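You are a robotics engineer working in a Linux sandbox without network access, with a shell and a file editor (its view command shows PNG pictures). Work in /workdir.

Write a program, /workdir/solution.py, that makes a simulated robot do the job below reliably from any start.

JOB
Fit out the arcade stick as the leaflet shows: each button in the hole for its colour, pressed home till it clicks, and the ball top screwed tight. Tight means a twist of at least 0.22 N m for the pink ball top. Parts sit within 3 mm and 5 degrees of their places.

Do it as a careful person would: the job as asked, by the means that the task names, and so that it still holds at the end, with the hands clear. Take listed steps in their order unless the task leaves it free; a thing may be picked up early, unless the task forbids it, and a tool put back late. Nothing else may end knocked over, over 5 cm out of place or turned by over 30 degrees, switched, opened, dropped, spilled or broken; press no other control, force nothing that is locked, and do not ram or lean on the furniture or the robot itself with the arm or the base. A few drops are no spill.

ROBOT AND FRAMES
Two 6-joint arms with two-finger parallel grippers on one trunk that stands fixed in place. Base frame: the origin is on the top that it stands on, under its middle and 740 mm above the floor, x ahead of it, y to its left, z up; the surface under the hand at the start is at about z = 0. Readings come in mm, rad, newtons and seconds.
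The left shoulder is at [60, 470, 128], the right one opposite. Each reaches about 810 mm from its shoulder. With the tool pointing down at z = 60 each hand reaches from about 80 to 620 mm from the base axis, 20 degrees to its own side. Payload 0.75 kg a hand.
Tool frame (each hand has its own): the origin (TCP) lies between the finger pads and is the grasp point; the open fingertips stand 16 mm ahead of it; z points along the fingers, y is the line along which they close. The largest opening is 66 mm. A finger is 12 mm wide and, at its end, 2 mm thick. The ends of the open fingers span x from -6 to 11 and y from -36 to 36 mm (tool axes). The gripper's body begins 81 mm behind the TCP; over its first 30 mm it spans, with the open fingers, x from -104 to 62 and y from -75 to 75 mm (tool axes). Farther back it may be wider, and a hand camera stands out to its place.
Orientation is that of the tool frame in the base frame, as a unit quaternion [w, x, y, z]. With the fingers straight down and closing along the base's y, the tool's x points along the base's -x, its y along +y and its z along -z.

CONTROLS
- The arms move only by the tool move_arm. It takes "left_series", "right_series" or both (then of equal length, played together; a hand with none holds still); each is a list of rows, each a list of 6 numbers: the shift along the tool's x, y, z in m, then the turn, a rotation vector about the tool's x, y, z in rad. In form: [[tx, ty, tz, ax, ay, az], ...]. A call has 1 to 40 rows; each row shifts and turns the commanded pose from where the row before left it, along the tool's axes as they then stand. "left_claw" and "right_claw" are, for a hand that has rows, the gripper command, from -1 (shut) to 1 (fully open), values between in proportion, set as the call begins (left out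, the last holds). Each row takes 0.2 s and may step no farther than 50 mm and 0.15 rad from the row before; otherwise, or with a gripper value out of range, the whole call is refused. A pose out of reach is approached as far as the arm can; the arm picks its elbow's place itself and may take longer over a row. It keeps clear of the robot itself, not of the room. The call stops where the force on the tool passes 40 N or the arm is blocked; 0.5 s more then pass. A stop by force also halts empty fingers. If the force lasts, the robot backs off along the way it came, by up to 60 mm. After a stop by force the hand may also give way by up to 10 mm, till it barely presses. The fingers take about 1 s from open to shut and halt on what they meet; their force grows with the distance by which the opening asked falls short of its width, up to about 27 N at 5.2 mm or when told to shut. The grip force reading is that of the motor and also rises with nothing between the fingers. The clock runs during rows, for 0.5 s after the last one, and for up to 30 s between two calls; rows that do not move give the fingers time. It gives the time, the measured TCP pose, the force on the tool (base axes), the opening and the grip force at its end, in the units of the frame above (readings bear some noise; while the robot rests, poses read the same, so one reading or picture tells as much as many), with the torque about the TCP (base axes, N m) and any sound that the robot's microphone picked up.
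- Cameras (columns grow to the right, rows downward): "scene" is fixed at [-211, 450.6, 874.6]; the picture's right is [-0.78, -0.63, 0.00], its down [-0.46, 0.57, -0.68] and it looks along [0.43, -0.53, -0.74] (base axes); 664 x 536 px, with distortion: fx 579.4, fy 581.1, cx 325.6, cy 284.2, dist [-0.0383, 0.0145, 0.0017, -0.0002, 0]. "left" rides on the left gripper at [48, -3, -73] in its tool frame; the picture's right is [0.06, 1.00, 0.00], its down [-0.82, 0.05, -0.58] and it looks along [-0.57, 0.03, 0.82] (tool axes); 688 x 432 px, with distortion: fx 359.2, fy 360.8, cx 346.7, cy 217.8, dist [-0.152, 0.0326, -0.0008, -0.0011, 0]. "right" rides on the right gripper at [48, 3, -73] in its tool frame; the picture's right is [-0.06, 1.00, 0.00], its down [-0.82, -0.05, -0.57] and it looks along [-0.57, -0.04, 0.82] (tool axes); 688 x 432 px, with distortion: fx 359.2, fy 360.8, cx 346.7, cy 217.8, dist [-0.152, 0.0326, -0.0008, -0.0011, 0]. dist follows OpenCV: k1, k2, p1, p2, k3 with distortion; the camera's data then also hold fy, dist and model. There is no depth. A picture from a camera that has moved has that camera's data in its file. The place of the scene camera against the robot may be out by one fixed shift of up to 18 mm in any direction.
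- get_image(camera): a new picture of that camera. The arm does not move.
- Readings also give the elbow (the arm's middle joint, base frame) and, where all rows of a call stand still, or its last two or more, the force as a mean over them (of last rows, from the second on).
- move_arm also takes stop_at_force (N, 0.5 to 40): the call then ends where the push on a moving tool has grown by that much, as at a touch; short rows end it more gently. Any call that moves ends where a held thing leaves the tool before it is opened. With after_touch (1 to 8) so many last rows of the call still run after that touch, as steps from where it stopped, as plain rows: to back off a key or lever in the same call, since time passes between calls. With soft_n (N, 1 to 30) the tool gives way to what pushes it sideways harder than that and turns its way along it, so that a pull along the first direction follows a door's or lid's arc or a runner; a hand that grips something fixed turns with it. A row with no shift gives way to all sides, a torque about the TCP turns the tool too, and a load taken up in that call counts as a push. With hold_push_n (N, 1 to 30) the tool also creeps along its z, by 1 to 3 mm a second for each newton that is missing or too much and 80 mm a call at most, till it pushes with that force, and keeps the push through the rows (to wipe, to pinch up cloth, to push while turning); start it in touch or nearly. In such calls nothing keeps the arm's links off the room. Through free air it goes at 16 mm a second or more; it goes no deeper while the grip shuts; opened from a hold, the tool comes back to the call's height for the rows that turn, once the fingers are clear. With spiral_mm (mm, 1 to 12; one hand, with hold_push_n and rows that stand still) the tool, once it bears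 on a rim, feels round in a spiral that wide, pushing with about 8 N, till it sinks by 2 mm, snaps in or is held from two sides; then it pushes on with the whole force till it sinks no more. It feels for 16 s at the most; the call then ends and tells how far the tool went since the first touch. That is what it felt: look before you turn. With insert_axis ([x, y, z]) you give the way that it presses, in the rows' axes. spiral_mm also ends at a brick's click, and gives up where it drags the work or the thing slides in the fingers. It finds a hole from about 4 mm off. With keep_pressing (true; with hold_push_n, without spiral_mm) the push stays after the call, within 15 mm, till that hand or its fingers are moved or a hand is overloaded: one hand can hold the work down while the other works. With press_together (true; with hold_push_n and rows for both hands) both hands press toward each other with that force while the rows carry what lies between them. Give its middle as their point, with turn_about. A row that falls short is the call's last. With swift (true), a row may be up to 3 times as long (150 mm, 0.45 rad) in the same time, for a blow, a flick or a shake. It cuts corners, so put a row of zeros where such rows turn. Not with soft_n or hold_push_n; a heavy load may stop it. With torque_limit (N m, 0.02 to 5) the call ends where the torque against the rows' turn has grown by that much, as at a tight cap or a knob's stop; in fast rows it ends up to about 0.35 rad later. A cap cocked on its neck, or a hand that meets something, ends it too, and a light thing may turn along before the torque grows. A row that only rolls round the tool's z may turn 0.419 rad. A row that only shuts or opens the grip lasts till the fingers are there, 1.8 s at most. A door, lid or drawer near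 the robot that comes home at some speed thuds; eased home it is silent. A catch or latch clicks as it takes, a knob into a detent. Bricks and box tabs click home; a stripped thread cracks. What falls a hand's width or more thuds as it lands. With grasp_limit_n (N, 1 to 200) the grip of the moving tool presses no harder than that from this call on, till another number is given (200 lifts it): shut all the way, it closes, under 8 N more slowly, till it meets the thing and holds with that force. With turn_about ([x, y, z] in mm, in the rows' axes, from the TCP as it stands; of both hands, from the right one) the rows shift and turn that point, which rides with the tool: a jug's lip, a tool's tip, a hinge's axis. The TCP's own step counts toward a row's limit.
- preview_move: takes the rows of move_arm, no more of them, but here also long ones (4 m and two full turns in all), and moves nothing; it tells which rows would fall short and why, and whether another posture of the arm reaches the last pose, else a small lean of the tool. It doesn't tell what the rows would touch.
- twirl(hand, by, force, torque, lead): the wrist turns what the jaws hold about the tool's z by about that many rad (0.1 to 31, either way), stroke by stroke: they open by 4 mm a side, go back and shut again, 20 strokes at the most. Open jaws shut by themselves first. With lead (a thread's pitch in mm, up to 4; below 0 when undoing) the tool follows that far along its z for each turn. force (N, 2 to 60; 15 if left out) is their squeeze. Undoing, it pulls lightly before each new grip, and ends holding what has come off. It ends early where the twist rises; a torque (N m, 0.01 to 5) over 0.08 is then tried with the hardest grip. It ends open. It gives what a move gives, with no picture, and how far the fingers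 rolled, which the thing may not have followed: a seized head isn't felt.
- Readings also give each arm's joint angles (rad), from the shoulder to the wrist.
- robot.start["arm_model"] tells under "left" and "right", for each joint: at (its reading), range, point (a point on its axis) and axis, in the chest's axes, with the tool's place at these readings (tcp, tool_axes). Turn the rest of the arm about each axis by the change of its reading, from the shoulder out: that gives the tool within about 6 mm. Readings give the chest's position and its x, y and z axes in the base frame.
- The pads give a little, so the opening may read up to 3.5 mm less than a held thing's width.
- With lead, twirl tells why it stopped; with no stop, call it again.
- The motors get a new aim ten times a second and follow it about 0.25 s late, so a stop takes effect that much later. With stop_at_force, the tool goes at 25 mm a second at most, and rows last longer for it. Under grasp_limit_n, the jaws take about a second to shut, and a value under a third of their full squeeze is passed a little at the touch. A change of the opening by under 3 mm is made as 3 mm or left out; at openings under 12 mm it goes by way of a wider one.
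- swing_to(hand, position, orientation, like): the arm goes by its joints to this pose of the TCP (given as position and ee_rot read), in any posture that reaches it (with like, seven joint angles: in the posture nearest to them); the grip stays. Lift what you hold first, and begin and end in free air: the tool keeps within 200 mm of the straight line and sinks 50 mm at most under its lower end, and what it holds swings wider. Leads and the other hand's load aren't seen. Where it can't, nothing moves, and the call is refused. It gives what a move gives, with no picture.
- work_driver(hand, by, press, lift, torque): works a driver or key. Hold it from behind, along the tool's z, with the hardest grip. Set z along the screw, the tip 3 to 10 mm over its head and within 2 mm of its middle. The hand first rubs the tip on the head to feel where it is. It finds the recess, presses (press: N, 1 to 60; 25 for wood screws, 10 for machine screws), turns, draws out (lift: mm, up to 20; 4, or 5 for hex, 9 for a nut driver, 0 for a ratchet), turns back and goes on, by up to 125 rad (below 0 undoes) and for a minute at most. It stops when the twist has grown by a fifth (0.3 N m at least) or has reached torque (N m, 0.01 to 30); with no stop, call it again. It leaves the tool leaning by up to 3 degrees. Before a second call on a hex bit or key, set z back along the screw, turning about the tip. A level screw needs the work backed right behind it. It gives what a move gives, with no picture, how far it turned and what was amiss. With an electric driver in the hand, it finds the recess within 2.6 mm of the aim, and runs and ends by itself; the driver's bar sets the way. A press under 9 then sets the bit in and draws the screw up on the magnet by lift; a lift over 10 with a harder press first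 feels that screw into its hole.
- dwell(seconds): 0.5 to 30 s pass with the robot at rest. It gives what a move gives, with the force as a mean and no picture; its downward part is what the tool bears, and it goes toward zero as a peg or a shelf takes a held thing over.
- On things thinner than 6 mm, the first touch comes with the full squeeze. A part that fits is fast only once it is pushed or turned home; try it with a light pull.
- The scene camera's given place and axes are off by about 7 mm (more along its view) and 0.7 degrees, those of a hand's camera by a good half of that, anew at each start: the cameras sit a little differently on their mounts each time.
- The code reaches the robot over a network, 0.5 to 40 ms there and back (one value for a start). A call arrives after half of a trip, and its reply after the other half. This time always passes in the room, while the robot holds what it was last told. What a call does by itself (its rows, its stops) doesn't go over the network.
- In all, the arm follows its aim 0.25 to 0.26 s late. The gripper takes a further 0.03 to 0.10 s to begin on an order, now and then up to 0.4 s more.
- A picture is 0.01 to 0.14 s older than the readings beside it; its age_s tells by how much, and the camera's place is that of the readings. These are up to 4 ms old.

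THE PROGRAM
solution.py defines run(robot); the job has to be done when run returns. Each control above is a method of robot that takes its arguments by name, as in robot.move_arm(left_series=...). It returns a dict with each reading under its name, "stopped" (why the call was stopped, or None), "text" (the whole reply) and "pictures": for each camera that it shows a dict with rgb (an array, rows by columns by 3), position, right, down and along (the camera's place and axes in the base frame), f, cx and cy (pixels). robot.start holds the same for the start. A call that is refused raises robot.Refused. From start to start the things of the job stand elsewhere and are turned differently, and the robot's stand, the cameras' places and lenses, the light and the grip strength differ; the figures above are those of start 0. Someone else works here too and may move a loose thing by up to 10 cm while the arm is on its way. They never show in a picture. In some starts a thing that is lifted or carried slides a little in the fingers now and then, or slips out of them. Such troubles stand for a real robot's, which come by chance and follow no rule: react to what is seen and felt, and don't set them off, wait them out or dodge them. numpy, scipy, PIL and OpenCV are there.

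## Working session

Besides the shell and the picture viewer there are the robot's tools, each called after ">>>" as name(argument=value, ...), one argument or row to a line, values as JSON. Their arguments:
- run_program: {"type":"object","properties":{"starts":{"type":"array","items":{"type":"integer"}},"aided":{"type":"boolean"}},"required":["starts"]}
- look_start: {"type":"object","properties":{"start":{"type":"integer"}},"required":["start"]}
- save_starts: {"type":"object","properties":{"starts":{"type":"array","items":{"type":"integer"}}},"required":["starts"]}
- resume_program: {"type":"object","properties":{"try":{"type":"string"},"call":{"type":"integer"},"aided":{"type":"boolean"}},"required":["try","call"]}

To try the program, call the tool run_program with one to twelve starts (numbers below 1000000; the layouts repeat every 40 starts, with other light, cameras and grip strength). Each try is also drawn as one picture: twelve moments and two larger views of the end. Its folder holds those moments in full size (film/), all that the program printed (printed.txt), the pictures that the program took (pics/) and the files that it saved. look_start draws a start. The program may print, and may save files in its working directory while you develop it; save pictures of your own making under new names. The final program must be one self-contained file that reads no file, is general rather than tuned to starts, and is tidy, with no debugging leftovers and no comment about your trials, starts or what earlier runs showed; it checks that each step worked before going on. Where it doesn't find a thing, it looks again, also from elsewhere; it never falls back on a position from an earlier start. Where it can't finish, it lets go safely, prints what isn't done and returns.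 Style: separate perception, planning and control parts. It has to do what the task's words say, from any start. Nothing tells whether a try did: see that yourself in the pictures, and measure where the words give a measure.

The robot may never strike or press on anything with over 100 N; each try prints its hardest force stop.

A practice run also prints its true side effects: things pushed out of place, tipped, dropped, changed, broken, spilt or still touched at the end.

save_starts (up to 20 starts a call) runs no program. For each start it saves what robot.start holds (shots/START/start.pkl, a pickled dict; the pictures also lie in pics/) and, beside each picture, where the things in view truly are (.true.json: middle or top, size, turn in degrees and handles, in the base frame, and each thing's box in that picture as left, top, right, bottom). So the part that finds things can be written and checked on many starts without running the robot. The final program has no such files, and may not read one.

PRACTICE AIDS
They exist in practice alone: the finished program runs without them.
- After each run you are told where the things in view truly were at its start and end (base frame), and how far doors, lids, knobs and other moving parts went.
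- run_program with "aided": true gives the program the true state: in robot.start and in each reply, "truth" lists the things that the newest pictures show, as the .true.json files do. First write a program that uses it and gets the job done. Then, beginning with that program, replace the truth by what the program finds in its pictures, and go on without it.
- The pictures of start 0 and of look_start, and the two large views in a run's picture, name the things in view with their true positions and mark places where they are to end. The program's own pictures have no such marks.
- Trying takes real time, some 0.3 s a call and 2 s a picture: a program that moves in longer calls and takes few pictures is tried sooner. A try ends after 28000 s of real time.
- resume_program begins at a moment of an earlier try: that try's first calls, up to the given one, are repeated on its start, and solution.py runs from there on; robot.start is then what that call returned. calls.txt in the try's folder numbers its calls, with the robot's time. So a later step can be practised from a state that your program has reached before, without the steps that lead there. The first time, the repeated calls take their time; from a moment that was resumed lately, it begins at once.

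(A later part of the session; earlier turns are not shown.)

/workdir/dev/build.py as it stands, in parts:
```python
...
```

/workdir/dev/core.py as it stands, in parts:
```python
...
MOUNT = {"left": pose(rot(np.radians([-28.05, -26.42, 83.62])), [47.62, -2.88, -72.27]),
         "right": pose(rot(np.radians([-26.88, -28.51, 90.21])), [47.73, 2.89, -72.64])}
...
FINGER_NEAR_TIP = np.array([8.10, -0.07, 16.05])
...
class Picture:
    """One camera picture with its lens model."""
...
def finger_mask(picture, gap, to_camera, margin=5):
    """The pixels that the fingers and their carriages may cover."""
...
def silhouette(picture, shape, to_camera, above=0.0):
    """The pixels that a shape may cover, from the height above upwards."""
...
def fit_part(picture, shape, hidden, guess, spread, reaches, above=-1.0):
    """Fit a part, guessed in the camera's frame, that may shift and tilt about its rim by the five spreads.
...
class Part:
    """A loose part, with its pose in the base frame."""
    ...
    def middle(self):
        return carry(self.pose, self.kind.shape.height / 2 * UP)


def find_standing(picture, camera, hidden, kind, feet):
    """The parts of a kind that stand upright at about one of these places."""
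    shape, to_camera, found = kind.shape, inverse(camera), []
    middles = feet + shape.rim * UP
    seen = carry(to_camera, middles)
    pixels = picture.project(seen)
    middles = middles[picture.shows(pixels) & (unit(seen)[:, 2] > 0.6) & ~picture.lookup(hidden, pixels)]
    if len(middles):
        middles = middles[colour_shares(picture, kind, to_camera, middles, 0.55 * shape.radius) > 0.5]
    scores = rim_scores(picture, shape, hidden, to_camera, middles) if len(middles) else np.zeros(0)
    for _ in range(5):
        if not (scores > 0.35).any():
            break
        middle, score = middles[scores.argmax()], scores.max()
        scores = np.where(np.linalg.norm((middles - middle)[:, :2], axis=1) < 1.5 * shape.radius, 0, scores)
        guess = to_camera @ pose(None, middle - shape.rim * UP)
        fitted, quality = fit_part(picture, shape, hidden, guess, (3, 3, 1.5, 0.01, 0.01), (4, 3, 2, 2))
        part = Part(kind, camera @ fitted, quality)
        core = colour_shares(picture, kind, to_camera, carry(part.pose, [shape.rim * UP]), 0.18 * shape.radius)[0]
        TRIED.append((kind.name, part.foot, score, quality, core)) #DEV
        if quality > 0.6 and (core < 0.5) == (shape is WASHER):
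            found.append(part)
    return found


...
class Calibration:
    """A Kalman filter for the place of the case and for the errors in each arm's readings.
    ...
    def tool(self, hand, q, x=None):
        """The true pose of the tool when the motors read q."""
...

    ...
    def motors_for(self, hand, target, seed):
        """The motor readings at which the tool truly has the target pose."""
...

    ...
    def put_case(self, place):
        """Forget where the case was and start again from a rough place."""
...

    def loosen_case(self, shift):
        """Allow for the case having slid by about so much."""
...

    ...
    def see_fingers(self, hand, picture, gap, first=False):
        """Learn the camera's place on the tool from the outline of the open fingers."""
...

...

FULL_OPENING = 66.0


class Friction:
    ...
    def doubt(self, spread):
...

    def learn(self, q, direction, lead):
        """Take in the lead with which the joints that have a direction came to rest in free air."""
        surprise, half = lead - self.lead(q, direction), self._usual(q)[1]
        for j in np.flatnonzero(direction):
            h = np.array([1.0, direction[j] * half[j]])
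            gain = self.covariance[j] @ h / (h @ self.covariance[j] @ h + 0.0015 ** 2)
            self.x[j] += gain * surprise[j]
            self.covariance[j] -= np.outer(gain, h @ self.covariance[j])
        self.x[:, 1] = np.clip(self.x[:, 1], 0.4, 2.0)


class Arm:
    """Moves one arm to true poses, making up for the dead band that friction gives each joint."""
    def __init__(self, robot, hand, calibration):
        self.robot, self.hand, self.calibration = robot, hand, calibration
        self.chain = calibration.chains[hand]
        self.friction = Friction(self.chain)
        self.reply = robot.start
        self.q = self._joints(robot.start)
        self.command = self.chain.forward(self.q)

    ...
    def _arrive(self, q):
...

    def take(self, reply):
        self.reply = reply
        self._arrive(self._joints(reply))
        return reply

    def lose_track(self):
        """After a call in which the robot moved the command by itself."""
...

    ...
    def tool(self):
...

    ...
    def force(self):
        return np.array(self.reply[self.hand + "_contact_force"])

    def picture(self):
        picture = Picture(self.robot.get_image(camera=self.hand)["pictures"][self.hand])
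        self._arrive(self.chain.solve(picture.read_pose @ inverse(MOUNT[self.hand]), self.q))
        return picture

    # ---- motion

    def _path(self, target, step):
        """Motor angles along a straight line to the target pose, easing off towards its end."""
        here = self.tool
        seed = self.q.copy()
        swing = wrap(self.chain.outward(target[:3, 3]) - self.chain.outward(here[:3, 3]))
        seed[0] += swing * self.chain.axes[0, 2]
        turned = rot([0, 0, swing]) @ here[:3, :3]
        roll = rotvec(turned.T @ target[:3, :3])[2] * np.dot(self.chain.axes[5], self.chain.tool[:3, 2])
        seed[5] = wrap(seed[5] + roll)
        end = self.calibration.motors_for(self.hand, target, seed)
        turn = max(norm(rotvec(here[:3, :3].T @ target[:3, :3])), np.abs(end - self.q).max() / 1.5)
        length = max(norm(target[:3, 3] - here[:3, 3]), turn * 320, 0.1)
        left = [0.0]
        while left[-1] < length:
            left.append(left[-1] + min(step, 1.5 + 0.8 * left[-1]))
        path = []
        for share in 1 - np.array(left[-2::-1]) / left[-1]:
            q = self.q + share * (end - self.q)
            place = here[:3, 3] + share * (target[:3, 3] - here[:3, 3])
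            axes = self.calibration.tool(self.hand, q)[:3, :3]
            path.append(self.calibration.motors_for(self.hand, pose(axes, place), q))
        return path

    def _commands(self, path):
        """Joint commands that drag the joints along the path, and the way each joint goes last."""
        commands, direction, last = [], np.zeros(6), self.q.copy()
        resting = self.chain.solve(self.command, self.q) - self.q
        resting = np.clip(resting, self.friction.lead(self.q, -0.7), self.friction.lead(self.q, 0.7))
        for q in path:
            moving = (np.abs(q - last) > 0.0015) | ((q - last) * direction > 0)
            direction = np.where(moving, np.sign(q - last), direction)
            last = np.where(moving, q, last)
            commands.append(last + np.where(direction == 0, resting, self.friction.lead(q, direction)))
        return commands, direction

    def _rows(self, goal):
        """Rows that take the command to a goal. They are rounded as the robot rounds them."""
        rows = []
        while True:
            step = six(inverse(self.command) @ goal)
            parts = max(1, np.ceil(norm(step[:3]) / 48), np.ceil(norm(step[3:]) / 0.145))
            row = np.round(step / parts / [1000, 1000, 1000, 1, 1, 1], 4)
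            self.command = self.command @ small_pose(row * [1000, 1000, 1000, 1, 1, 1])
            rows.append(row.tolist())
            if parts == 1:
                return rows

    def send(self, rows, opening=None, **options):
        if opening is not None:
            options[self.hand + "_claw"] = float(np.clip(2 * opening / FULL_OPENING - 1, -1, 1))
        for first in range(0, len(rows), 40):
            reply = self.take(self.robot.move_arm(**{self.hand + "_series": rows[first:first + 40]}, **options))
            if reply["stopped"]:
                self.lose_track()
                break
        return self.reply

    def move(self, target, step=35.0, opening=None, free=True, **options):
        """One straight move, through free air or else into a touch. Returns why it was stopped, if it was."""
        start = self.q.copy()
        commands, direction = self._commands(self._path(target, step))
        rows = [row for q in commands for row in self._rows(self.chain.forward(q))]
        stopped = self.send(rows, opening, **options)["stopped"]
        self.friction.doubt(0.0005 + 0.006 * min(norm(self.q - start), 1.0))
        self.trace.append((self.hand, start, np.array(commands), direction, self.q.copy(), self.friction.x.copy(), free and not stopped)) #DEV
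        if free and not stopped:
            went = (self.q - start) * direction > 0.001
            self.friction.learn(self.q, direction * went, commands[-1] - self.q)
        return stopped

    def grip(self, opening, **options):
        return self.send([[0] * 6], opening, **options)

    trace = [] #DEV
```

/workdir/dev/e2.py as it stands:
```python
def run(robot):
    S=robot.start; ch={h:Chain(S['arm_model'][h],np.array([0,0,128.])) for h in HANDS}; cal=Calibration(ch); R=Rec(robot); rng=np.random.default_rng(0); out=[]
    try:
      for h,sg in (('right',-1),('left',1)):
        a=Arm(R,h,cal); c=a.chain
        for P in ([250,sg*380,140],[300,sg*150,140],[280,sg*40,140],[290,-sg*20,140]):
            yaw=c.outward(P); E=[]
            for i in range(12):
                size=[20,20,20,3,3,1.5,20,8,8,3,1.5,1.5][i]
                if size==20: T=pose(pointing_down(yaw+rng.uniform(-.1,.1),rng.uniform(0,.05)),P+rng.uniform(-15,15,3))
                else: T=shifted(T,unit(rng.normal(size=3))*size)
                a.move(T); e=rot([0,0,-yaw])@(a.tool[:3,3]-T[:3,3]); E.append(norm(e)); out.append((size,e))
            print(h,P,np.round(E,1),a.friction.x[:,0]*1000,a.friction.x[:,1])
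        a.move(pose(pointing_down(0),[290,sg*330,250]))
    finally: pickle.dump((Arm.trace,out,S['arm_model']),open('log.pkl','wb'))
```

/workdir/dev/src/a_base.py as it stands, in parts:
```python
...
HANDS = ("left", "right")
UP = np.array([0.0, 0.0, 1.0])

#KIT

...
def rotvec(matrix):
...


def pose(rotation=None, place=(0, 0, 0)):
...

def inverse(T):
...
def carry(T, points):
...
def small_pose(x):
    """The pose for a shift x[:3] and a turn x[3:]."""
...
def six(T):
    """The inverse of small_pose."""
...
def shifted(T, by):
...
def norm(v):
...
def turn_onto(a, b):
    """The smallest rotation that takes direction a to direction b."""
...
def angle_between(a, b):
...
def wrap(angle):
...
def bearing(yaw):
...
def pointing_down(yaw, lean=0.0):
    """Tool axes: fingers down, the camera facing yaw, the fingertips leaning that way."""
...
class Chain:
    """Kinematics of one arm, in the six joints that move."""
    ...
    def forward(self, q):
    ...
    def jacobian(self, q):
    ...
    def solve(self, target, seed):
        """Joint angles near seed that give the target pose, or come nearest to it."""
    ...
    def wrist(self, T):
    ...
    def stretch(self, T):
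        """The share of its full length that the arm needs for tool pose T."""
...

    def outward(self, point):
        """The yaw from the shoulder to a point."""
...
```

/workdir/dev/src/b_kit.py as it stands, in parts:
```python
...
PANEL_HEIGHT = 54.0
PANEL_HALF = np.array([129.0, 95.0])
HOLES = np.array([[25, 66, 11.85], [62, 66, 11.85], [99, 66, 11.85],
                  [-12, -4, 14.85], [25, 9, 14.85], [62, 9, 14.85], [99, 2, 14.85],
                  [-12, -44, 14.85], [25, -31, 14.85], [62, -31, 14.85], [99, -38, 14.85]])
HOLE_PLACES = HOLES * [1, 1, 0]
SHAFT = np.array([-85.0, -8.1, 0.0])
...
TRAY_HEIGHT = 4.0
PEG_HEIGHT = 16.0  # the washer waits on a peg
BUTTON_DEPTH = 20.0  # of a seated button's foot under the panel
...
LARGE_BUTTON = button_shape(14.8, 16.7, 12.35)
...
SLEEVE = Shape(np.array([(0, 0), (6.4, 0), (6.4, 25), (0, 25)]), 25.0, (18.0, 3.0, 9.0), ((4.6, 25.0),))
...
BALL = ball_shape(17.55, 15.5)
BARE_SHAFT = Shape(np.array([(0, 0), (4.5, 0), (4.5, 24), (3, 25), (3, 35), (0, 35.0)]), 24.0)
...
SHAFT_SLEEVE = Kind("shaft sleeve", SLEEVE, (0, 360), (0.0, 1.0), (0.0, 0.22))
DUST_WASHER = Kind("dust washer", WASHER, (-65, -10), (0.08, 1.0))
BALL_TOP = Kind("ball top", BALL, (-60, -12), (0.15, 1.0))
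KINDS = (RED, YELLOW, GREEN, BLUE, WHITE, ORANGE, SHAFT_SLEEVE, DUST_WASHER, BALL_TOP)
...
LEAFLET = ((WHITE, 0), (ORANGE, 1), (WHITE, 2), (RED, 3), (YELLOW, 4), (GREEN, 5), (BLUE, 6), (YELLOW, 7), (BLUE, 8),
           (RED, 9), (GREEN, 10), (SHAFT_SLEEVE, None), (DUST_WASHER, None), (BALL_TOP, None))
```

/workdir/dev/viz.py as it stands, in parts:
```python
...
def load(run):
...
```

View /workdir/runs/013_start0/film.png

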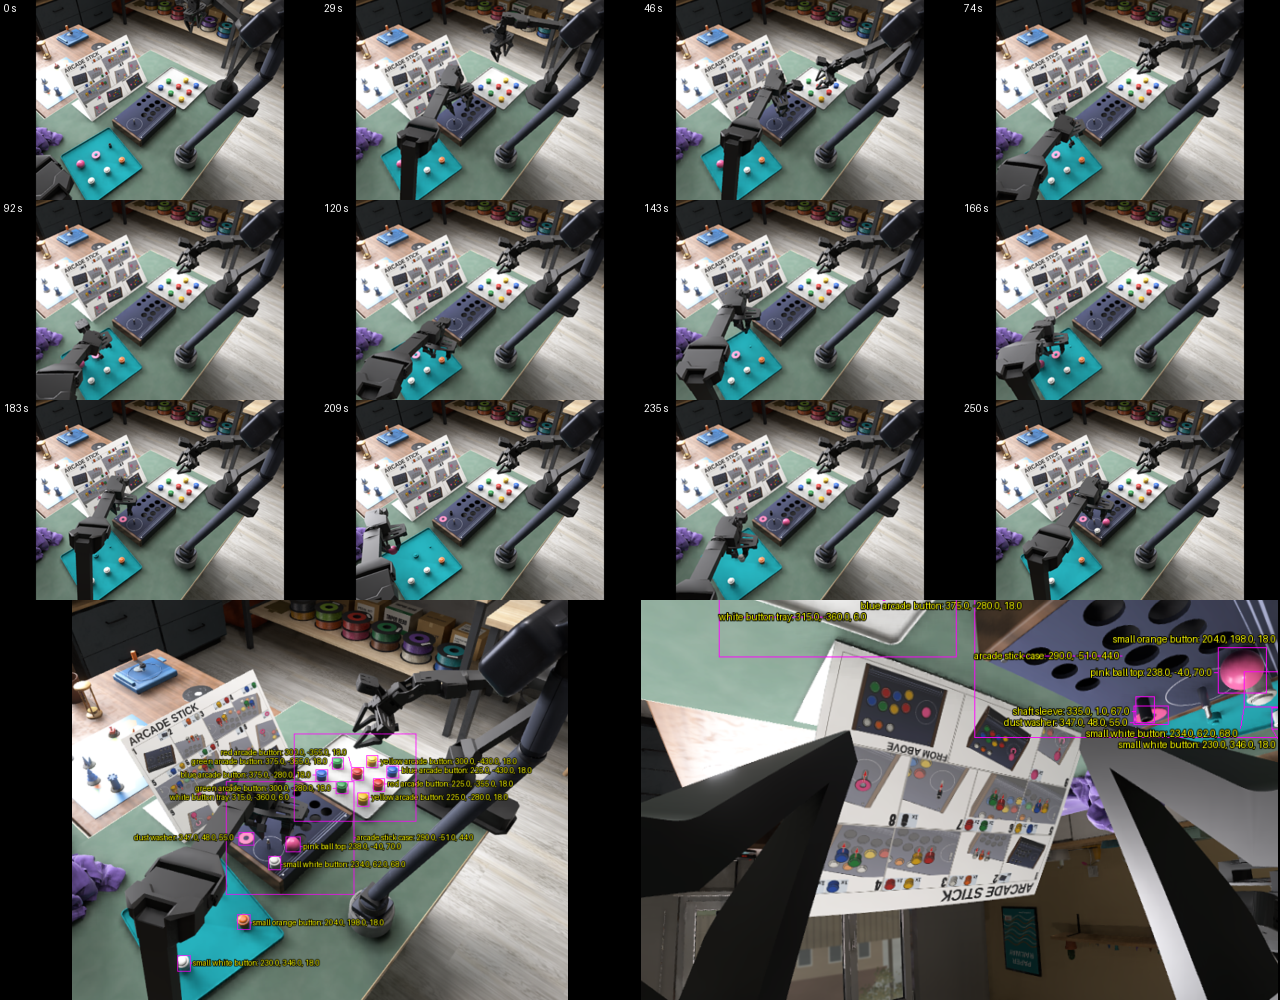

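```bash
cd /workdir && python3 - <<'E'
import re
p='dev/src/h_arm.py'; s=open(p).read()
a=s.index('    # ---- motion')
s=s[:a]+'''    # ---- motion

    def _path(self, start, target, step):
        """Motor angles along a straight line to the target pose, easing off towards its end."""
        here = self.calibration.tool(self.hand, start)
        end = self.calibration.motors_for(self.hand, target, self.chain.posture(target))
        turn = max(norm(rotvec(here[:3, :3].T @ target[:3, :3])), np.abs(end - start).max() / 1.5)
        length = max(norm(target[:3, 3] - here[:3, 3]), turn * 320, 0.1)
        left = [0.0]
        while left[-1] < length:
            left.append(left[-1] + min(step, 1.5 + 0.8 * left[-1]))
        path = []
        for share in 1 - np.array(left[-2::-1]) / left[-1]:
            q = start + share * (end - start)
            place = here[:3, 3] + share * (target[:3, 3] - here[:3, 3])
            axes = self.calibration.tool(self.hand, q)[:3, :3]
            path.append(self.calibration.motors_for(self.hand, pose(axes, place), q))
        return path

    def _commands(self, path):
        """Joint commands that drag the joints along the path, the way each joint goes last, and from where."""
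        commands, direction, last, turned_at = [], np.zeros(6), self.q.copy(), self.q.copy()
        resting = self.chain.solve(self.command, self.q) - self.q
        resting = np.clip(resting, self.friction.lead(self.q, -0.7), self.friction.lead(self.q, 0.7))
        for q in path:
            moving = (np.abs(q - last) > 0.0015) | ((q - last) * direction > 0)
            turned_at = np.where(moving & (np.sign(q - last) != direction), last, turned_at)
            direction = np.where(moving, np.sign(q - last), direction)
            last = np.where(moving, q, last)
            commands.append(last + np.where(direction == 0, resting, self.friction.lead(q, direction)))
        return commands, direction, turned_at

    def _rows(self, goal):
        """Rows that take the command to a goal. They are rounded as the robot rounds them."""
        rows = []
        while True:
            step = six(inverse(self.command) @ goal)
            parts = max(1, np.ceil(norm(step[:3]) / 48), np.ceil(norm(step[3:]) / 0.145))
            row = np.round(step / parts / [1000, 1000, 1000, 1, 1, 1], 4)
            self.command = self.command @ small_pose(row * [1000, 1000, 1000, 1, 1, 1])
            rows.append(row.tolist())
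            if parts == 1:
                return rows

    def _send(self, rows, opening=None):
        claw = {} if opening is None else {self.hand + "_claw": float(np.clip(2 * opening / FULL_OPENING - 1, -1, 1))}
        for first in range(0, len(rows), 40):
            reply = self.take(self.robot.move_arm(**{self.hand + "_series": rows[first:first + 40]}, **claw))
            if reply["stopped"]:
                self.lose_track()
                raise Trouble("the %s arm was stopped: %s" % (self.hand, reply["stopped"]))

    def _play(self, commands, opening=None):
        self._send([row for q in commands for row in self._rows(self.chain.forward(q))], opening)

    def move(self, *targets, step=35.0, opening=None, free=True):
        """Straight moves from pose to pose, through free air or else into a touch."""
        path = [self.q]
        for target in targets:
            path += self._path(path[-1], target, step)
        commands, direction, turned_at = self._commands(path[1:])
        self._play(commands, opening)
        self.friction.doubt(0.0005 + 0.006 * min(norm(self.q - path[0]), 1.0))
        if free:
            went = (self.q - turned_at) * direction > 0.001
            self.friction.learn(self.q, direction * went, commands[-1] - self.q, 0.0015)

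    def approach(self, target):
        """Back off and come down slowly, each joint always from the same side: so the error repeats and is learned."""
        goal = self.calibration.motors_for(self.hand, target, self.q)
        descent = goal - self.calibration.motors_for(self.hand, shifted(target, 8 * UP), goal)
        sideways = self.chain.jacobian(goal)[:3]
        usual = np.array([1, 1, 1, -np.sign(sideways[:, 0] @ sideways[:, 3]), 1, 1])
        way = np.where(np.abs(descent) > 0.002, np.sign(descent), usual)
        run_up, lead = way * np.maximum(np.abs(descent), 0.012), self.friction.lead(goal, way)
        self._play([goal - run_up + self.friction.lead(goal, -way)] * 2
                   + [goal - share * run_up + lead for share in (0.75, 0.5, 0.28, 0.1, 0.0)])
        self.friction.doubt(0.0012)
        self.friction.learn(self.q, way, goal + lead - self.q, 0.0006)

    def grip(self, opening):
        self._send([[0] * 6], opening)


'''
s=s.replace('def learn(self, q, direction, lead):','def learn(self, q, direction, lead, noise):').replace('+ 0.0015 ** 2)','+ noise ** 2)')
s=s.replace('''FULL_OPENING = 66.0

''','''
class Trouble(Exception):
    """A step did not work as planned."""

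''')
s=s.replace('''        self.reply = robot.start
''','''        self.reply, self.clicks = robot.start, 0
''').replace('''        self.reply = reply
        self._arrive''','''        self.reply = reply
        self.clicks += len(re.findall(r"snap|click", " ".join(re.findall(r"heard:.*", reply["text"]))))
        self._arrive''')
s=s.replace('''        self._arrive(self.chain.solve(picture.read_pose @ inverse(MOUNT[self.hand]), self.q))
        return picture
''','''        self._arrive(self.chain.solve(picture.read_pose @ inverse(MOUNT[self.hand]), self.q))
        return View(self.hand, self.q, self.gap, picture)
''').replace('def picture(self):','def view(self):')
open(p,'w').write(s)

p='dev/src/a_base.py'; s=open(p).read()
s=s.replace('''    def outward(self, point):''','''    def posture(self, T):
        """Joint angles with the elbow up that come near to a tool pose that points downward."""
        yaw = self.outward(self.wrist(T))
        roll = wrap(yaw - np.arctan2(T[1, 1], T[0, 1]) + np.pi / 2)
        return np.array([yaw, 0.0, 1.7, 0.0, 1.45, roll])

    def outward(self, point):''')
s=s.replace('''UP = np.array([0.0, 0.0, 1.0])
''','''UP = np.array([0.0, 0.0, 1.0])
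FULL_OPENING = 66.0
''')
open(p,'w').write(s)
E
cat > dev/src/f_bench.py <<'E'
# ---- the bench ----------------------------------------------------------------------

# Parts are looked for in this part of the table: x from, x to, y to either side. The leaflet stands behind it.
WORK_AREA = (60.0, 465.0, 640.0)


@dataclass
class View:
    """A picture from a hand's camera, with that arm's motor angles and opening."""
    hand: str
    q: np.ndarray
    gap: float
    picture: Picture


class Bench:
    """What is known about the case and the parts."""

    def __init__(self, chains):
        self.calibration = Calibration(chains)
        self.seated = {}  # the kind of button in each filled hole
        self.stack = []  # the kinds on the shaft
        self.loose = []
        self.held = dict.fromkeys(HANDS)  # a part with its pose in the tool frame

    @property
    def case(self):
        return self.calibration.case()

    def on_panel(self, points, margin=0.0):
        return (np.abs(carry(inverse(self.case), points)[..., :2]) < PANEL_HALF + margin).all(axis=-1)

    def fixtures(self):
        """The shapes and poses of the shaft and of what is on it."""
        heights = [(BARE_SHAFT, 0.0)] + [(kind.shape, SLEEVE.height * (kind is BALL_TOP)) for kind in self.stack]
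        return [(shape, self.case @ pose(None, SHAFT + height * UP)) for shape, height in heights]

    def buttons(self):
        """The shapes and poses of the seated buttons."""
        return [(kind.shape, self.case @ pose(None, HOLE_PLACES[hole] - BUTTON_DEPTH * UP))
                for hole, kind in self.seated.items()]

    def _to_camera(self, view):
        return inverse(self.calibration.camera(view.hand, view.q))

    def _finger_mask(self, view):
        return finger_mask(view.picture, view.gap, inverse(self.calibration.mount(view.hand)), 4)

    def _mask(self, view, things):
        """The pixels that the fingers, what they hold and these shapes and poses may cover."""
        mask, to_camera, held = self._finger_mask(view), self._to_camera(view), self.held[view.hand]
        if held:
            mask |= silhouette(view.picture, held.kind.shape, inverse(self.calibration.mount(view.hand)) @ held.pose)
        for shape, T in things:
            mask |= silhouette(view.picture, shape, to_camera @ T, max(0.0, PANEL_HEIGHT - T[2, 3]))
        return mask

    def _panel_cover(self, view):
        riding = [(part.kind.shape, part.pose) for part in self.loose if part.middle[2] > PANEL_HEIGHT - 5]
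        return self._mask(view, self.fixtures() + riding)

    def see_case(self, view):
        """Refine the case's place. False if it is not about where it was."""
        hidden = self._panel_cover(view)
        for slide, reaches in ((0.2, (7, 4, 2, 2)), (3.0, (16, 11, 7, 4, 2, 2))):
            self.calibration.loosen_case(slide)
            if self.calibration.see_case(view.hand, view.q, view.picture, self.seated, hidden, reaches):
                return True
        return False

    def find_case(self, view):
        """Search a picture from high up for the case. What lies on the case has moved with it."""
        before, riding = self.case, [part for part in self.loose if part.middle[2] > PANEL_HEIGHT - 5]
        if not self.calibration.find_case(view.hand, view.q, view.picture, self.seated, self._mask(view, [])):
            return False
        for part in riding:
            part.pose = self.case @ inverse(before) @ part.pose
        return True

    def see_held(self, view):
        """Measure how the part sits in the fingers. False if it does not show there."""
        held, mount = self.held[view.hand], self.calibration.mount(view.hand)
        shape, hidden, best = held.kind.shape, self._finger_mask(view), (None, 0.0)
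        spread = (2.0, 2.0, 2.0) + (0.08 if shape is not BALL else 0.001,) * 2
        for slide in [(0, 0, 0)] + [(x, 0, z) for x in (0, -5, 5) for z in (0, 5, -5)][1:]:
            guess = inverse(mount) @ shifted(held.pose, slide)
            best = max(best, fit_part(view.picture, shape, hidden, guess, spread, (9, 6, 4, 3, 2, 2)),
                       key=lambda fit: fit[1])
            if best[1] > 0.75:
                break
        held.quality = best[1]
        if held.quality > 0.5:
            held.pose = mount @ best[0]
        return held.quality > 0.5

    def see_parts(self, view, kinds=KINDS, radius=260.0):
        """Find the parts that stand within a radius of the tool, and keep them in mind."""
        camera, picture = inverse(self._to_camera(view)), view.picture
        cell = max(1.2, camera[2, 3] / 130)
        steps = np.arange(-radius, radius, cell)
        feet = np.stack(np.meshgrid(steps, steps, [0.0]), axis=-1).reshape(-1, 3)
        feet[:, :2] += self.calibration.tool(view.hand, view.q)[:2, 3]
        feet = feet[(feet[:, 0] > WORK_AREA[0]) & (feet[:, 0] < WORK_AREA[1]) & (np.abs(feet[:, 1]) < WORK_AREA[2])]
        on_panel = self.on_panel(feet)
        hidden = self._mask(view, self.fixtures() + self.buttons())
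        found = []
        for kind in kinds:
            low = feet[~on_panel] + (PEG_HEIGHT if kind is DUST_WASHER else TRAY_HEIGHT) * UP
            rim = low + kind.shape.rim * UP
            entry = rim + (camera[:3, 3] - rim) * ((PANEL_HEIGHT - rim[:, 2:]) / (camera[2, 3] - rim[:, 2:]))
            places = np.vstack([low[~self.on_panel(entry)], feet[on_panel] + PANEL_HEIGHT * UP])
            found += find_standing(picture, camera, hidden, kind, places)
        kept = []
        for part in sorted(found, key=lambda part: -part.quality):
            if not any(part.overlaps(other) for other in kept):
                kept.append(part)
        self.loose = [part for part in self.loose if not any(part.overlaps(other) for other in kept)] + kept
        return kept


E
cat > dev/src/g_plan.py <<'E'
# =====================================================================================
# Planning
# =====================================================================================

LEANS = np.radians([0, 10, 20, 30])
FINGERTIP = np.array([3.3, 0.0, 16.0])  # the middle of the shut fingers' end, in the tool frame
MAST = (0.0, 0.0, 45.0, 900.0)  # the robot's own: x, y, radius and height


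def seat_of(hole):
    """Where a part's foot enters its hole or goes onto the shaft, in the case's frame."""
    return SHAFT + BARE_SHAFT.height * UP if hole is None else HOLE_PLACES[hole]


def opening_for(shape):
    return 2 * shape.radius + 16


def grasp_pose(shape, foot, axes):
    """The tool pose with these axes that grips a standing part."""
    height, x, z = shape.grip
    return pose(axes, foot + height * UP - axes @ [x, 0, z])


def placing_pose(held, foot, axes):
    """The tool pose, with about these axes, that holds a part upright with its foot at a point."""
    axes = turn_onto(axes @ held.pose[:3, 2], UP) @ axes
    return pose(axes, foot - axes @ held.foot)


def hand_points(opening):
    """Points on the outside of the fingers, the gripper's body and the camera, in the tool frame."""
    points = []
    for share in np.linspace(0, 1, 8):
        z, thickness = 16 - 60 * share, 2.5 + 25 * share
        for x in np.linspace(-1.5 - 22 * share, 8.1 + 12 * share, 3):
            points += [(x, side * (opening / 2 + y), z) for side in (1, -1) for y in (0, thickness)]
    points += [(x, y, -81) for x in np.linspace(-104, 62, 7) for y in np.linspace(-75, 75, 7)]
    points += [(x, y, z) for x, z in ((35, -78), (70, -58)) for y in (-22, 0, 22)]
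    return np.array(points)


class Planner:
    """Chooses hands, tool poses and paths from what is known about the bench."""

    def __init__(self, bench):
        self.bench, self.chains = bench, bench.calibration.chains

    # ---- room

    def _posts(self, spared):
        """The things in the way as upright cylinders: x, y, radius and top."""
        things = self.bench.fixtures() + self.bench.buttons()
        things += [(part.kind.shape, part.pose) for part in self.bench.loose if part is not spared]
        return np.array([(*T[:2, 3], shape.radius, T[2, 3] + shape.height) for shape, T in things] + [MAST])

    def _room(self, points, spared=None, support=False):
        """How far the nearest of these points stays from the things; with support, the panel does not count."""
        posts = self._posts(spared)
        beside = np.linalg.norm(points[:, None, :2] - posts[:, :2], axis=2) - posts[:, 2]
        room = np.maximum(beside, points[:, None, 2] - posts[:, 3]).min()
        room = min(room, (WORK_AREA[1] + 0.6 * points[:, 2] - points[:, 0]).min())
        if support:
            return room
        local = carry(inverse(self.bench.case), points)
        return min(room, np.maximum((np.abs(local[:, :2]) - CASE_HALF).max(axis=1), local[:, 2]).min())

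    def cruising_height(self, start, end):
        """The height above which nothing stands near the straight way between two points."""
        way = np.linspace(start, end, 40)
        posts = self._posts(None)[:-1]
        near = (np.linalg.norm(way[:, None, :2] - posts[:, :2], axis=2) - posts[:, 2]).min(axis=0) < 50
        return max([40.0, (PANEL_HEIGHT + 8) * self.bench.on_panel(way, 60).any(), *posts[near, 3]])

    # ---- reach

    def reaches(self, hand, T):
        chain = self.chains[hand]
        if chain.stretch(T) > 0.97:
            return False
        q = self.bench.calibration.motors_for(hand, T, chain.posture(T))
        return (norm(self.bench.calibration.tool(hand, q)[:3, 3] - T[:3, 3]) < 1
                and (q > chain.limits[:, 0] + 0.1).all() and (q < chain.limits[:, 1] - 0.1).all())

    def within_reach(self, hand, T, stretch=0.975):
        """The pose, drawn towards the shoulder as far as need be."""
        chain = self.chains[hand]
        while chain.stretch(T) > stretch:
            T = shifted(T, -3 * bearing(chain.outward(T[:3, 3])))
        return T

    def lean_needed(self, hand, shape, foot):
        """The least lean of the tool at which a hand can work at a place, or inf."""
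        chain = self.chains[hand]
        for lean in LEANS:
            if chain.stretch(grasp_pose(shape, foot + 25 * UP, pointing_down(chain.outward(foot), lean))) < 0.965:
                return lean
        return np.inf

    def tool_axes(self, hand, shape, foot, lean, opening, spared=None, shunned=()):
        """The tool's axes for gripping or placing a part, with room for the hand and few turns of the wrist."""
        outward, points = self.chains[hand].outward(foot), hand_points(opening)
        choices = []
        for turn in np.radians(np.arange(-165, 166, 15)):
            T = grasp_pose(shape, foot, pointing_down(outward + turn, lean))
            room = self._room(carry(T, points), spared, foot[2] > PANEL_HEIGHT - 25)
            repeats = sum(abs(T[:3, 1] @ axes[:3, 1]) > 0.75 for axes in shunned)
            choices.append((abs(turn) + max(0.0, 10 - room) ** 2 / 25 + 4 * repeats, T))
        for _, T in sorted(choices, key=lambda choice: choice[0]):
            if self.reaches(hand, shifted(T, 15 * UP)):
                return T[:3, :3]
        return None

    # ---- routes

    def resting_spots(self, part):
        """The free places on the panel where a part can be set down, each with its room."""
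        shape, spots = part.kind.shape, []
        posts = self._posts(part)
        for x in np.arange(-110.0, 111, 10):
            for y in np.arange(-75.0, 76, 10):
                foot = carry(self.bench.case, [x, y, 0])
                room = min((np.hypot(x - HOLES[:, 0], y - HOLES[:, 1]) - HOLES[:, 2]).min() - 2,
                           (PANEL_HALF - np.abs([x, y])).min() + 6,
                           (np.linalg.norm(posts[:, :2] - foot[:2], axis=1) - posts[:, 2]).min() - 12) - shape.radius
                if room > 5:
                    spots.append((foot, room))
        return spots

    def route(self, part, hole):
        """How to bring a part nearer to its place: hand, lean, and a spot for handing it over or None."""
        shape, goal = part.kind.shape, carry(self.bench.case, seat_of(hole))
        routes = []
        for taker, giver in (HANDS, HANDS[::-1]):
            at_goal = self.lean_needed(taker, shape, goal)
            most = 0.0 if shape is BALL else LEANS[-1]
            lean = max(at_goal, self.lean_needed(taker, shape, part.foot))
            if lean <= most:
                routes.append((self._effort(taker, lean, part.foot, goal), taker, lean, None))
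            at_part = self.lean_needed(giver, shape, part.foot)
            for spot, room in self.resting_spots(part) if max(at_goal, at_part) < np.inf else ():
                giving = max(at_part, self.lean_needed(giver, shape, spot))
                taking = max(at_goal, self.lean_needed(taker, shape, spot))
                if giving < np.inf and taking <= most:
                    effort = self._effort(giver, giving, part.foot, spot) + self._effort(taker, taking, spot, goal)
                    routes.append((effort + 5 / room, giver, giving, spot))
        return min(routes, key=lambda route: route[0])[1:] if routes else None

    def _effort(self, hand, lean, *places):
        farthest = max(norm((place - self.chains[hand].shoulder)[:2]) for place in places)
        return 1 + (lean / 0.36) ** 2 + farthest / 2000

    def viewpoints(self, near):
        """Hands and tool poses from which to search the table, those that show a point first."""
        views = []
        for hand, side in zip(HANDS, (1, -1)):
            for x in (170, 300, 400):
                for y in (70, 260, 400, 530):
                    T = pose(pointing_down(0, -0.15), [x, side * y, 210])
                    if self.reaches(hand, T):
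                        views.append((hand, T))
        return sorted(views, key=lambda view: norm((view[1][:3, 3] - near)[:2]))


E
cat > dev/src/i_job.py <<'E'
class Job:
    """The steps of the job, each with its checks."""

    def __init__(self, robot):
        chest = np.array(robot.start["chest position"])
        self.robot = robot
        self.bench = Bench({hand: Chain(robot.start["arm_model"][hand], np.round(chest)) for hand in HANDS})
        self.planner = Planner(self.bench)
        self.arms = {hand: Arm(robot, hand, self.bench.calibration) for hand in HANDS}
        self.blocked = []  # tool axes at which the fingers did not get down beside a part

    # ---- getting about

    def park(self, arm):
        place = np.array([280, 430 * np.sign(arm.chain.shoulder[1]), 230])
        if norm(arm.tool[:3, 3] - place) > 30:
            self._go(arm, pose(pointing_down(0), place), FULL_OPENING)

    def _go(self, arm, target, opening):
        here, held = arm.tool, self.bench.held[arm.hand]
        below = max(20.0, held.foot[2] if held else 0.0)
        height = self.planner.cruising_height(here[:3, 3], target[:3, 3]) + below + 12
        ways = [self.planner.within_reach(arm.hand, shifted(T, (height - T[2, 3]) * UP))
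                for T in (here, target) if T[2, 3] < height - 2]
        arm.move(*ways, target, opening=opening)

    def travel(self, arm, target, opening=None):
        """Go to a pose over the things in the way, once the other arm is clear."""
        for other in self.arms.values():
            if other is not arm and norm((other.tool[:3, 3] - target[:3, 3])[:2]) < 330:
                self.park(other)
        self._go(arm, target, opening)

    # ---- looking

    def get_bearings(self):
        """Find the case, learn each arm's errors from several views of it, and look over the parts."""
        calibration = self.bench.calibration
        for arm in self.arms.values():
            calibration.see_fingers(arm.hand, Picture(self.robot.start["pictures"][arm.hand]), arm.gap, True)
        calibration.put_case([280, 0, 0])
        for arm in (self.arms["right"], self.arms["left"]):
            self.look_for_case(arm)
            for turn, height, lean in ((0.9, 170, -0.15), (-0.9, 150, 0.0)):
                view = self.look_from_above(arm, self.bench.case[:3, 3], turn, height, lean)
                calibration.see_fingers(arm.hand, view.picture, view.gap)
                ok = self.bench.see_case(view) #DEV
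                note("cal", ok, calibration.last) #DEV

    def look_from_above(self, arm, point, turn=0.0, height=220.0, lean=0.0):
        yaw = arm.chain.outward(point) + turn
        T = pose(pointing_down(yaw, lean), [*(point - 10 * bearing(yaw))[:2], height])
        self.travel(arm, self.planner.within_reach(arm.hand, T, 0.93), None if self.bench.held[arm.hand] else FULL_OPENING)
        return arm.view()

    def look_for_case(self, arm):
        last = self.bench.case[:3, 3]
        for shift, turn in (((0, 0), 0.0), ((0, -120), 0.4), ((0, 120), -0.4), ((-100, 0), 0.0), ((100, 0), 0.8)):
            if self.bench.find_case(self.look_from_above(arm, last + [*shift, 0], turn)):
                note("case", self.bench.calibration.x[:3], self.bench.calibration.score, self.bench.calibration.last) #DEV
                return
        raise Trouble("the case is not to be seen")

    def find(self, kind, near):
        """The loose part of a kind that is nearest to a point; the table is searched if none is known."""
        views = iter(self.planner.viewpoints(near))
        while not any(part.kind is kind for part in self.bench.loose):
            hand, T = next(views, (None, None))
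            if hand is None:
                raise Trouble("no %s is to be seen" % kind.name)
            self.travel(self.arms[hand], T, FULL_OPENING)
            note("survey", hand, T[:3, 3], self.bench.see_parts(self.arms[hand].view())) #DEV
        return min((part for part in self.bench.loose if part.kind is kind), key=lambda part: norm(part.foot - near))

    def look_at_work(self, arm):
        """Measure the held part and the case in one picture. Returns the part's pose in the case's frame."""
        view = arm.view()
        if not self.bench.see_held(view):
            raise Trouble("the part does not show in the fingers")
        if not self.bench.see_case(view):
            self.look_for_case(arm)
            raise Trouble("the case has moved")
        return inverse(self.bench.case) @ arm.tool @ self.bench.held[arm.hand].pose

    # ---- handling

    def pick(self, arm, part, lean):
        shape, opening = part.kind.shape, opening_for(part.kind.shape)
        for _ in range(3):
            axes = self.planner.tool_axes(arm.hand, shape, part.foot, lean, opening, part, self.blocked)
            if axes is None:
                raise Trouble("the %s is out of reach" % part.kind.name)
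            self.travel(arm, shifted(grasp_pose(shape, part.foot, axes), (shape.height / 2 + 16) * UP), opening)
            view, expected = arm.view(), part
            if self.bench.on_panel(part.foot):
                self.bench.see_case(view)
            self.bench.loose.remove(part)
            seen = [p for p in self.bench.see_parts(view, radius=130) if p.kind is part.kind]
            if not seen:
                raise Trouble("the %s is not where it was" % part.kind.name)
            part = min(seen, key=lambda p: norm(p.foot - expected.foot))
            note("hover", part, "moved", part.foot - expected.foot) #DEV
            if norm((part.foot - expected.foot)[:2]) < 8:
                break
        else:
            raise Trouble("the %s does not stay put" % part.kind.name)
        grasp = grasp_pose(shape, part.foot, axes)
        touches = carry(grasp, FINGERTIP)[2] < part.foot[2] and abs(part.foot[2] - PEG_HEIGHT) > 6
        if touches:
            arm.approach(shifted(grasp, 7 * UP))
        arm.move(grasp, step=10, free=not touches)
        note("down", carry(inverse(grasp), arm.tool[:3, 3])) #DEV
        if not touches and 1.5 < norm(arm.tool[:3, 3] - grasp[:3, 3]) < 5:
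            arm.approach(grasp)
            note("again", carry(inverse(grasp), arm.tool[:3, 3])) #DEV
        if norm(arm.tool[:3, 3] - grasp[:3, 3]) > (6 if touches else 3):
            self.blocked.append(axes)
            raise Trouble("the fingers did not get down beside the %s" % part.kind.name)
        arm.grip(0)
        self.bench.loose.remove(part)
        note("gripped", arm.gap) #DEV
        if not -5.5 < arm.gap - 2 * shape.radius < 1:
            arm.grip(opening)
            raise Trouble("the fingers missed the %s" % part.kind.name)
        self.blocked = []
        self.bench.held[arm.hand] = Part(part.kind, inverse(arm.tool) @ part.pose)
        self.bench.held[arm.hand].pose[1, 3] = 0

    def let_go(self, arm, by):
        """Open the fingers a little and draw them up off the part."""
        held = self.bench.held[arm.hand]
        arm.grip(2 * held.kind.shape.radius + by)
        self.bench.held[arm.hand] = None
        arm.move(self.planner.within_reach(arm.hand, shifted(arm.tool, (held.kind.shape.height / 2 + 10) * UP)), step=12)

    def carry_to(self, arm, seat, lean):
        """Bring the held part over a point of the case. Returns the tool's axes for working there."""
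        held, foot = self.bench.held[arm.hand], carry(self.bench.case, seat)
        axes = self.planner.tool_axes(arm.hand, held.kind.shape, foot, lean, 2 * held.kind.shape.radius + 6)
        if axes is None:
            raise Trouble("the place for the %s is out of reach" % held.kind.name)
        self.travel(arm, placing_pose(held, foot + 14 * UP, axes))
        return axes

    def set_down(self, arm, spot, lean):
        held, seat = self.bench.held[arm.hand], carry(inverse(self.bench.case), spot)
        axes = self.carry_to(arm, seat, lean)
        self.look_at_work(arm)
        target = placing_pose(held, carry(self.bench.case, seat), axes)
        target = shifted(target, max(0.0, PANEL_HEIGHT - carry(target, FINGER_NEAR_TIP)[2]) * UP)
        arm.move(shifted(target, 6 * UP), step=6)
        arm.move(shifted(target, -1.5 * UP), step=4, free=False)
        note("set down", carry(inverse(self.bench.case) @ arm.tool, held.foot) - seat) #DEV
        self.bench.loose.append(Part(held.kind, pose(None, [*carry(arm.tool, held.foot)[:2], PANEL_HEIGHT])))
        self.let_go(arm, 14)

    def line_up(self, arm, seat, axes, tolerance=0.35):
        """Bring the held part upright to just over a point of the case."""
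        held = self.bench.held[arm.hand]
        for attempt in range(7):
            T = self.look_at_work(arm)
            error, tilt = T[:3, 3] - seat - 3 * UP, angle_between(T[:3, 2], UP)
            note("line up", error, "tilt %.1f" % np.degrees(tilt), "in hand", held.foot, np.degrees(held.pose[:2, 2]), "q %.2f" % held.quality, self.bench.calibration.last) #DEV
            if norm(error[:2]) < tolerance + 0.05 * attempt and abs(error[2]) < 1.5 and tilt < 0.035:
                return
            target = placing_pose(held, carry(self.bench.case, seat + 3 * UP), axes)
            arm.approach(target)
            if norm((arm.tool[:3, 3] - target[:3, 3])[:2]) > 0.6:
                note("  missed by", arm.tool[:3, 3] - target[:3, 3]) #DEV
                arm.approach(target)

    def sink(self, arm, seat, depth):
        """Lower the held part straight down, softly, to a depth under a point. Returns how deep it got."""
        foot = carry(inverse(self.bench.case) @ arm.tool, self.bench.held[arm.hand].foot)
        arm.move(shifted(arm.tool, (seat[2] - depth - foot[2]) * UP), step=3, free=False)
        T = self.look_at_work(arm)
        held = self.bench.held[arm.hand] #DEV
        note("sunk", T[:3, 3] - seat, "tilt %.1f" % np.degrees(angle_between(T[:3, 2], UP)), "in hand", held.foot, np.degrees(held.pose[:2, 2]), "q %.2f" % held.quality, self.bench.calibration.last) #DEV
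        return seat[2] - T[2, 3]

    def enter(self, arm, seat, axes, depth):
        """Line the held part up and lower it into or onto its seat, trying beside the aim if it catches."""
        for aside in ((0, 0), (0, 0), (0.7, 0), (-0.7, 0), (0, 0.7), (0, -0.7)):
            self.line_up(arm, seat + [*aside, 0], axes)
            if self.sink(arm, seat, depth) > 0.45 * depth:
                return
            arm.move(shifted(arm.tool, 7 * UP), step=4)
        raise Trouble("the %s does not go in" % self.bench.held[arm.hand].kind.name)

    def press(self, arm, hole, kind):
        """Press a button that sits in its hole with the shut fingertips till it clicks."""
        top = carry(self.bench.case, HOLE_PLACES[hole] + (kind.shape.height - BUTTON_DEPTH) * UP)
        axes = arm.tool[:3, :3]
        touching = pose(axes, top - axes @ FINGERTIP)
        arm.grip(0)
        arm.move(shifted(touching, 5 * UP), step=5, free=False)
        note("over button", arm.tool[:3, 3] - touching[:3, 3]) #DEV
        clicks = arm.clicks
        for beyond in (10, 17, 24, 31):
            arm.shove(touching, beyond)
            note("press", beyond, arm.tool[:3, 3] - touching[:3, 3], arm.force, arm.clicks - clicks) #DEV
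            if arm.clicks > clicks:
                break
        arm.move(shifted(touching, 15 * UP), step=10)
        return arm.clicks > clicks

    def put_button(self, arm, hole, lean):
        kind, clicks = self.bench.held[arm.hand].kind, arm.clicks
        self.enter(arm, HOLE_PLACES[hole], self.carry_to(arm, HOLE_PLACES[hole], lean), 9.0)
        self.let_go(arm, 5)
        self.bench.seated[hole] = kind
        if arm.clicks == clicks and not self.press(arm, hole, kind):
            print("The %s in hole %d did not click." % (kind.name, hole))

    def put_on_shaft(self, arm, lean):
        kind, seat = self.bench.held[arm.hand].kind, seat_of(None)
        axes = self.carry_to(arm, seat, lean)
        if kind is SHAFT_SLEEVE:
            self.enter(arm, seat, axes, 7.0)
            self.sink(arm, SHAFT + 24 * UP, 8.0)
            self.sink(arm, SHAFT, -2.0)
            self.let_go(arm, 12)
        elif kind is DUST_WASHER:
            self.enter(arm, SHAFT + SLEEVE.height * UP, axes, 8.0)
            self.sink(arm, SHAFT, -6.0)
            self.let_go(arm, 10)
        else:
            self.line_up(arm, seat, axes)
            self.sink(arm, seat, 5.0)
            for _ in range(3):
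                reply = arm.take(self.robot.twirl(hand=arm.hand, by=31, force=15, torque=0.3, lead=1.0))
                note("twirl", extra(reply), carry(inverse(self.bench.case), arm.tool[:3, 3]) - seat) #DEV
                if "twist" in reply["text"]:
                    break
            arm.lose_track()
            self.let_go(arm, 16)
        self.bench.stack.append(kind)

    # ---- the job

    def fit(self, kind, hole):
        """Fetch a part of a kind, by way of the other hand if need be, and put it in its place."""
        for _ in range(6):
            try:
                part = self.find(kind, np.array([280, -380 if kind.shape is LARGE_BUTTON else 250, 0]))
                route = self.planner.route(part, hole)
                if route is None:
                    raise Trouble("the %s is out of reach" % kind.name)
                hand, lean, spot = route
                note("ROUTE", kind.name, hole, hand, np.degrees(lean), spot) #DEV
                arm = self.arms[hand]
                self.pick(arm, part, lean)
                if spot is not None:
                    self.set_down(arm, spot, lean)
                    continue
                if hole is None:
                    self.put_on_shaft(arm, lean)
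                else:
                    self.put_button(arm, hole, lean)
                return True
            except Trouble as trouble:
                print("Trying again:", trouble)
                if any(self.bench.held.values()):
                    raise
        return False


E
python3 - <<'E'
p='/workdir/dev/src/h_arm.py'; s=open(p).read()
s=s.replace('''    def grip(self, opening):''','''    def shove(self, target, beyond):
        """Aim lower than a pose at which the tool bears on something, so that it presses there."""
        goal = self.calibration.motors_for(self.hand, target, self.q)
        down = (self.calibration.motors_for(self.hand, shifted(target, -UP), goal) - goal)
        lever = -self.chain.jacobian(goal)[2]
        give = lever * COMPLIANCE / (lever ** 2 @ COMPLIANCE)
        end = goal + beyond * give + self.friction.lead(goal, np.sign(down) * (np.abs(down) > 3e-4))
        self._play(np.linspace(self.chain.solve(self.command, self.q), end, 5)[1:])

    def grip(self, opening):''')
s=s.replace('''
class Trouble(''','''COMPLIANCE = np.array([1.0, 1.0, 1.0, 4.0, 4.0, 4.0])  # of the joints, against one another


class Trouble(''')
open(p,'w').write(s)
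p='/workdir/dev/src/b_kit.py'; s=open(p).read()
s=s.replace('''PANEL_HALF = np.array([129.0, 95.0])
''','''PANEL_HALF = np.array([129.0, 95.0])
CASE_HALF = np.array([140.0, 96.0])
''')
open(p,'w').write(s)
p='/workdir/dev/src/d_parts.py'; s=open(p).read()
s=s.replace('''        return carry(self.pose, self.kind.shape.height / 2 * UP)
''','''        return carry(self.pose, self.kind.shape.height / 2 * UP)

    def overlaps(self, other):
        return norm((self.middle - other.middle)[:2]) < 0.7 * (self.kind.shape.radius + other.kind.shape.radius)

    def __repr__(self): return "%s %s q%.2f" % (self.kind.name, self.foot.round(1), self.quality) #DEV
''').replace('quality > 0.6 and (core','quality > 0.72 and (core')
open(p,'w').write(s)
E
cat > dev/devtools.py <<'E'
import pickle, time, sys, traceback
np.set_printoptions(precision=2, suppress=True, linewidth=200)
LOG=dict(calls=[],views=[]); JOB=[None]
class Rec:
    """logs calls"""
    def __init__(s,robot): s.r=robot; s.start=robot.start; s.Refused=robot.Refused; s.last=robot.start
    def __getattr__(s,name):
        def f(**k):
            r=getattr(s.r,name)(**k); LOG['calls'].append((name,k,{a:b for a,b in r.items() if a!='pictures'}))
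            if 'clock' in r: s.last=r
            if name=='move_arm' and (r['stopped'] or 'heard' in r['text']): note('   <<',extra(r))
            return r
        return f
def extra(r):
    return ' | '.join(l for l in r['text'].split('\n') if not l.startswith(('left_','right_','chest','clock','left joints','right joints')))
def note(*a):
    print('[%d %.0fs]'%(len(LOG['calls']),JOB[0].robot.last['clock'] if JOB[0] else 0),*a)
_view=Arm.view
def view(self):
    v=_view(self); b=JOB[0].bench; cal=b.calibration; h=b.held[self.hand]
    LOG['views'].append(dict(call=len(LOG['calls']),hand=self.hand,q=v.q,gap=v.gap,f=v.picture.focal,c=v.picture.centre,dist=v.picture.dist,x=cal.x.copy(),P=cal.covariance.copy(),
        seated={k:n.name for k,n in b.seated.items()},stack=[k.name for k in b.stack],loose=[(p.kind.name,p.pose.copy()) for p in b.loose],held=h and (h.kind.name,h.pose.copy())))
    return v
Arm.view=view
def truth(J,name='',cam='scene'):
    r=J.robot.get_image(camera=cam)
    for t in r.get('truth',[]):
        if name in t['name']: print('   truth',t['name'],t['centre'],'in case',carry(inverse(J.bench.case),t['centre']),t['foot_top_z'],'tilt',t['tilt'],'yaw',t['yaw'])
def start_job(robot):
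    JOB[0]=Job(Rec(robot)); LOG['model']=robot.start['arm_model']; return JOB[0]
def save_log(): pickle.dump(LOG,open('log.pkl','wb'))
E
cat > dev/e4.py <<'E'
def run(robot):
    J=start_job(robot)
    try:
        J.get_bearings()
        for kind,hole in LEAFLET[:4]: J.fit(kind,hole)
    except Exception: traceback.print_exc(file=sys.stdout)
    finally: save_log()
E
python3 dev/build.py dev/e4.py && python3 - <<'E'
import sys,pickle; sys.path.insert(0,'/workdir/dev')
from core import *
np.set_printoptions(precision=2,suppress=True,linewidth=190)
S=pickle.load(open('/workdir/shots/0/start.pkl','rb')); print([k for k in S if 'chest' in k],S['chest position'], S['text'][:100])
ch=Chain(S['arm_model']['right'],np.array([0,0,128.]))
for yaw,lean,p in ((0,0,[300,-400,50]),(1,0,[300,0,80]),(3,0.3,[300,0,80]),(-1.5,0.3,[200,-300,80]),(1,0.5,[300,100,80])):
    T=pose(pointing_down(yaw,lean),p); q=ch.solve(T,ch.posture(T)); print(ch.posture(T),q,six(inverse(T)@ch.forward(q)))
E
```

```text
['chest position', 'chest axes'] [-0.1, 0.1, 128.1] clock: 0.0
left_position: [395.8, 470.5, 203.8]
left_ee_rot: [-0.005, 0.0, 1.0, -0.001]
left_contact
[0.28 0.   1.7  0.   1.45 0.28] [ 0.28 -0.15  2.38  0.    0.91  0.28] [ 0. -0.  0. -0. -0.  0.]
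[1.1  0.   1.7  0.   1.45 0.1 ] [1.1  0.66 1.07 0.   1.41 0.1 ] [ 0. -0.  0. -0. -0. -0.]
[ 1.    0.    1.7   0.    1.45 -2.  ] [ 1.    0.77  0.91  0.27  1.59 -2.02] [-0.  0.  0.  0.  0. -0.]
[1.04 0.   1.7  0.   1.45 2.54] [ 1.03 -0.15  2.29 -0.18  1.25  2.61] [-0. -0. -0. -0.  0.  0.]
[1.2  0.   1.7  0.   1.45 0.2 ] [ 1.2   0.67  1.14 -0.13  0.85  0.26] [ 0. -0. -0. -0. -0.  0.]
```

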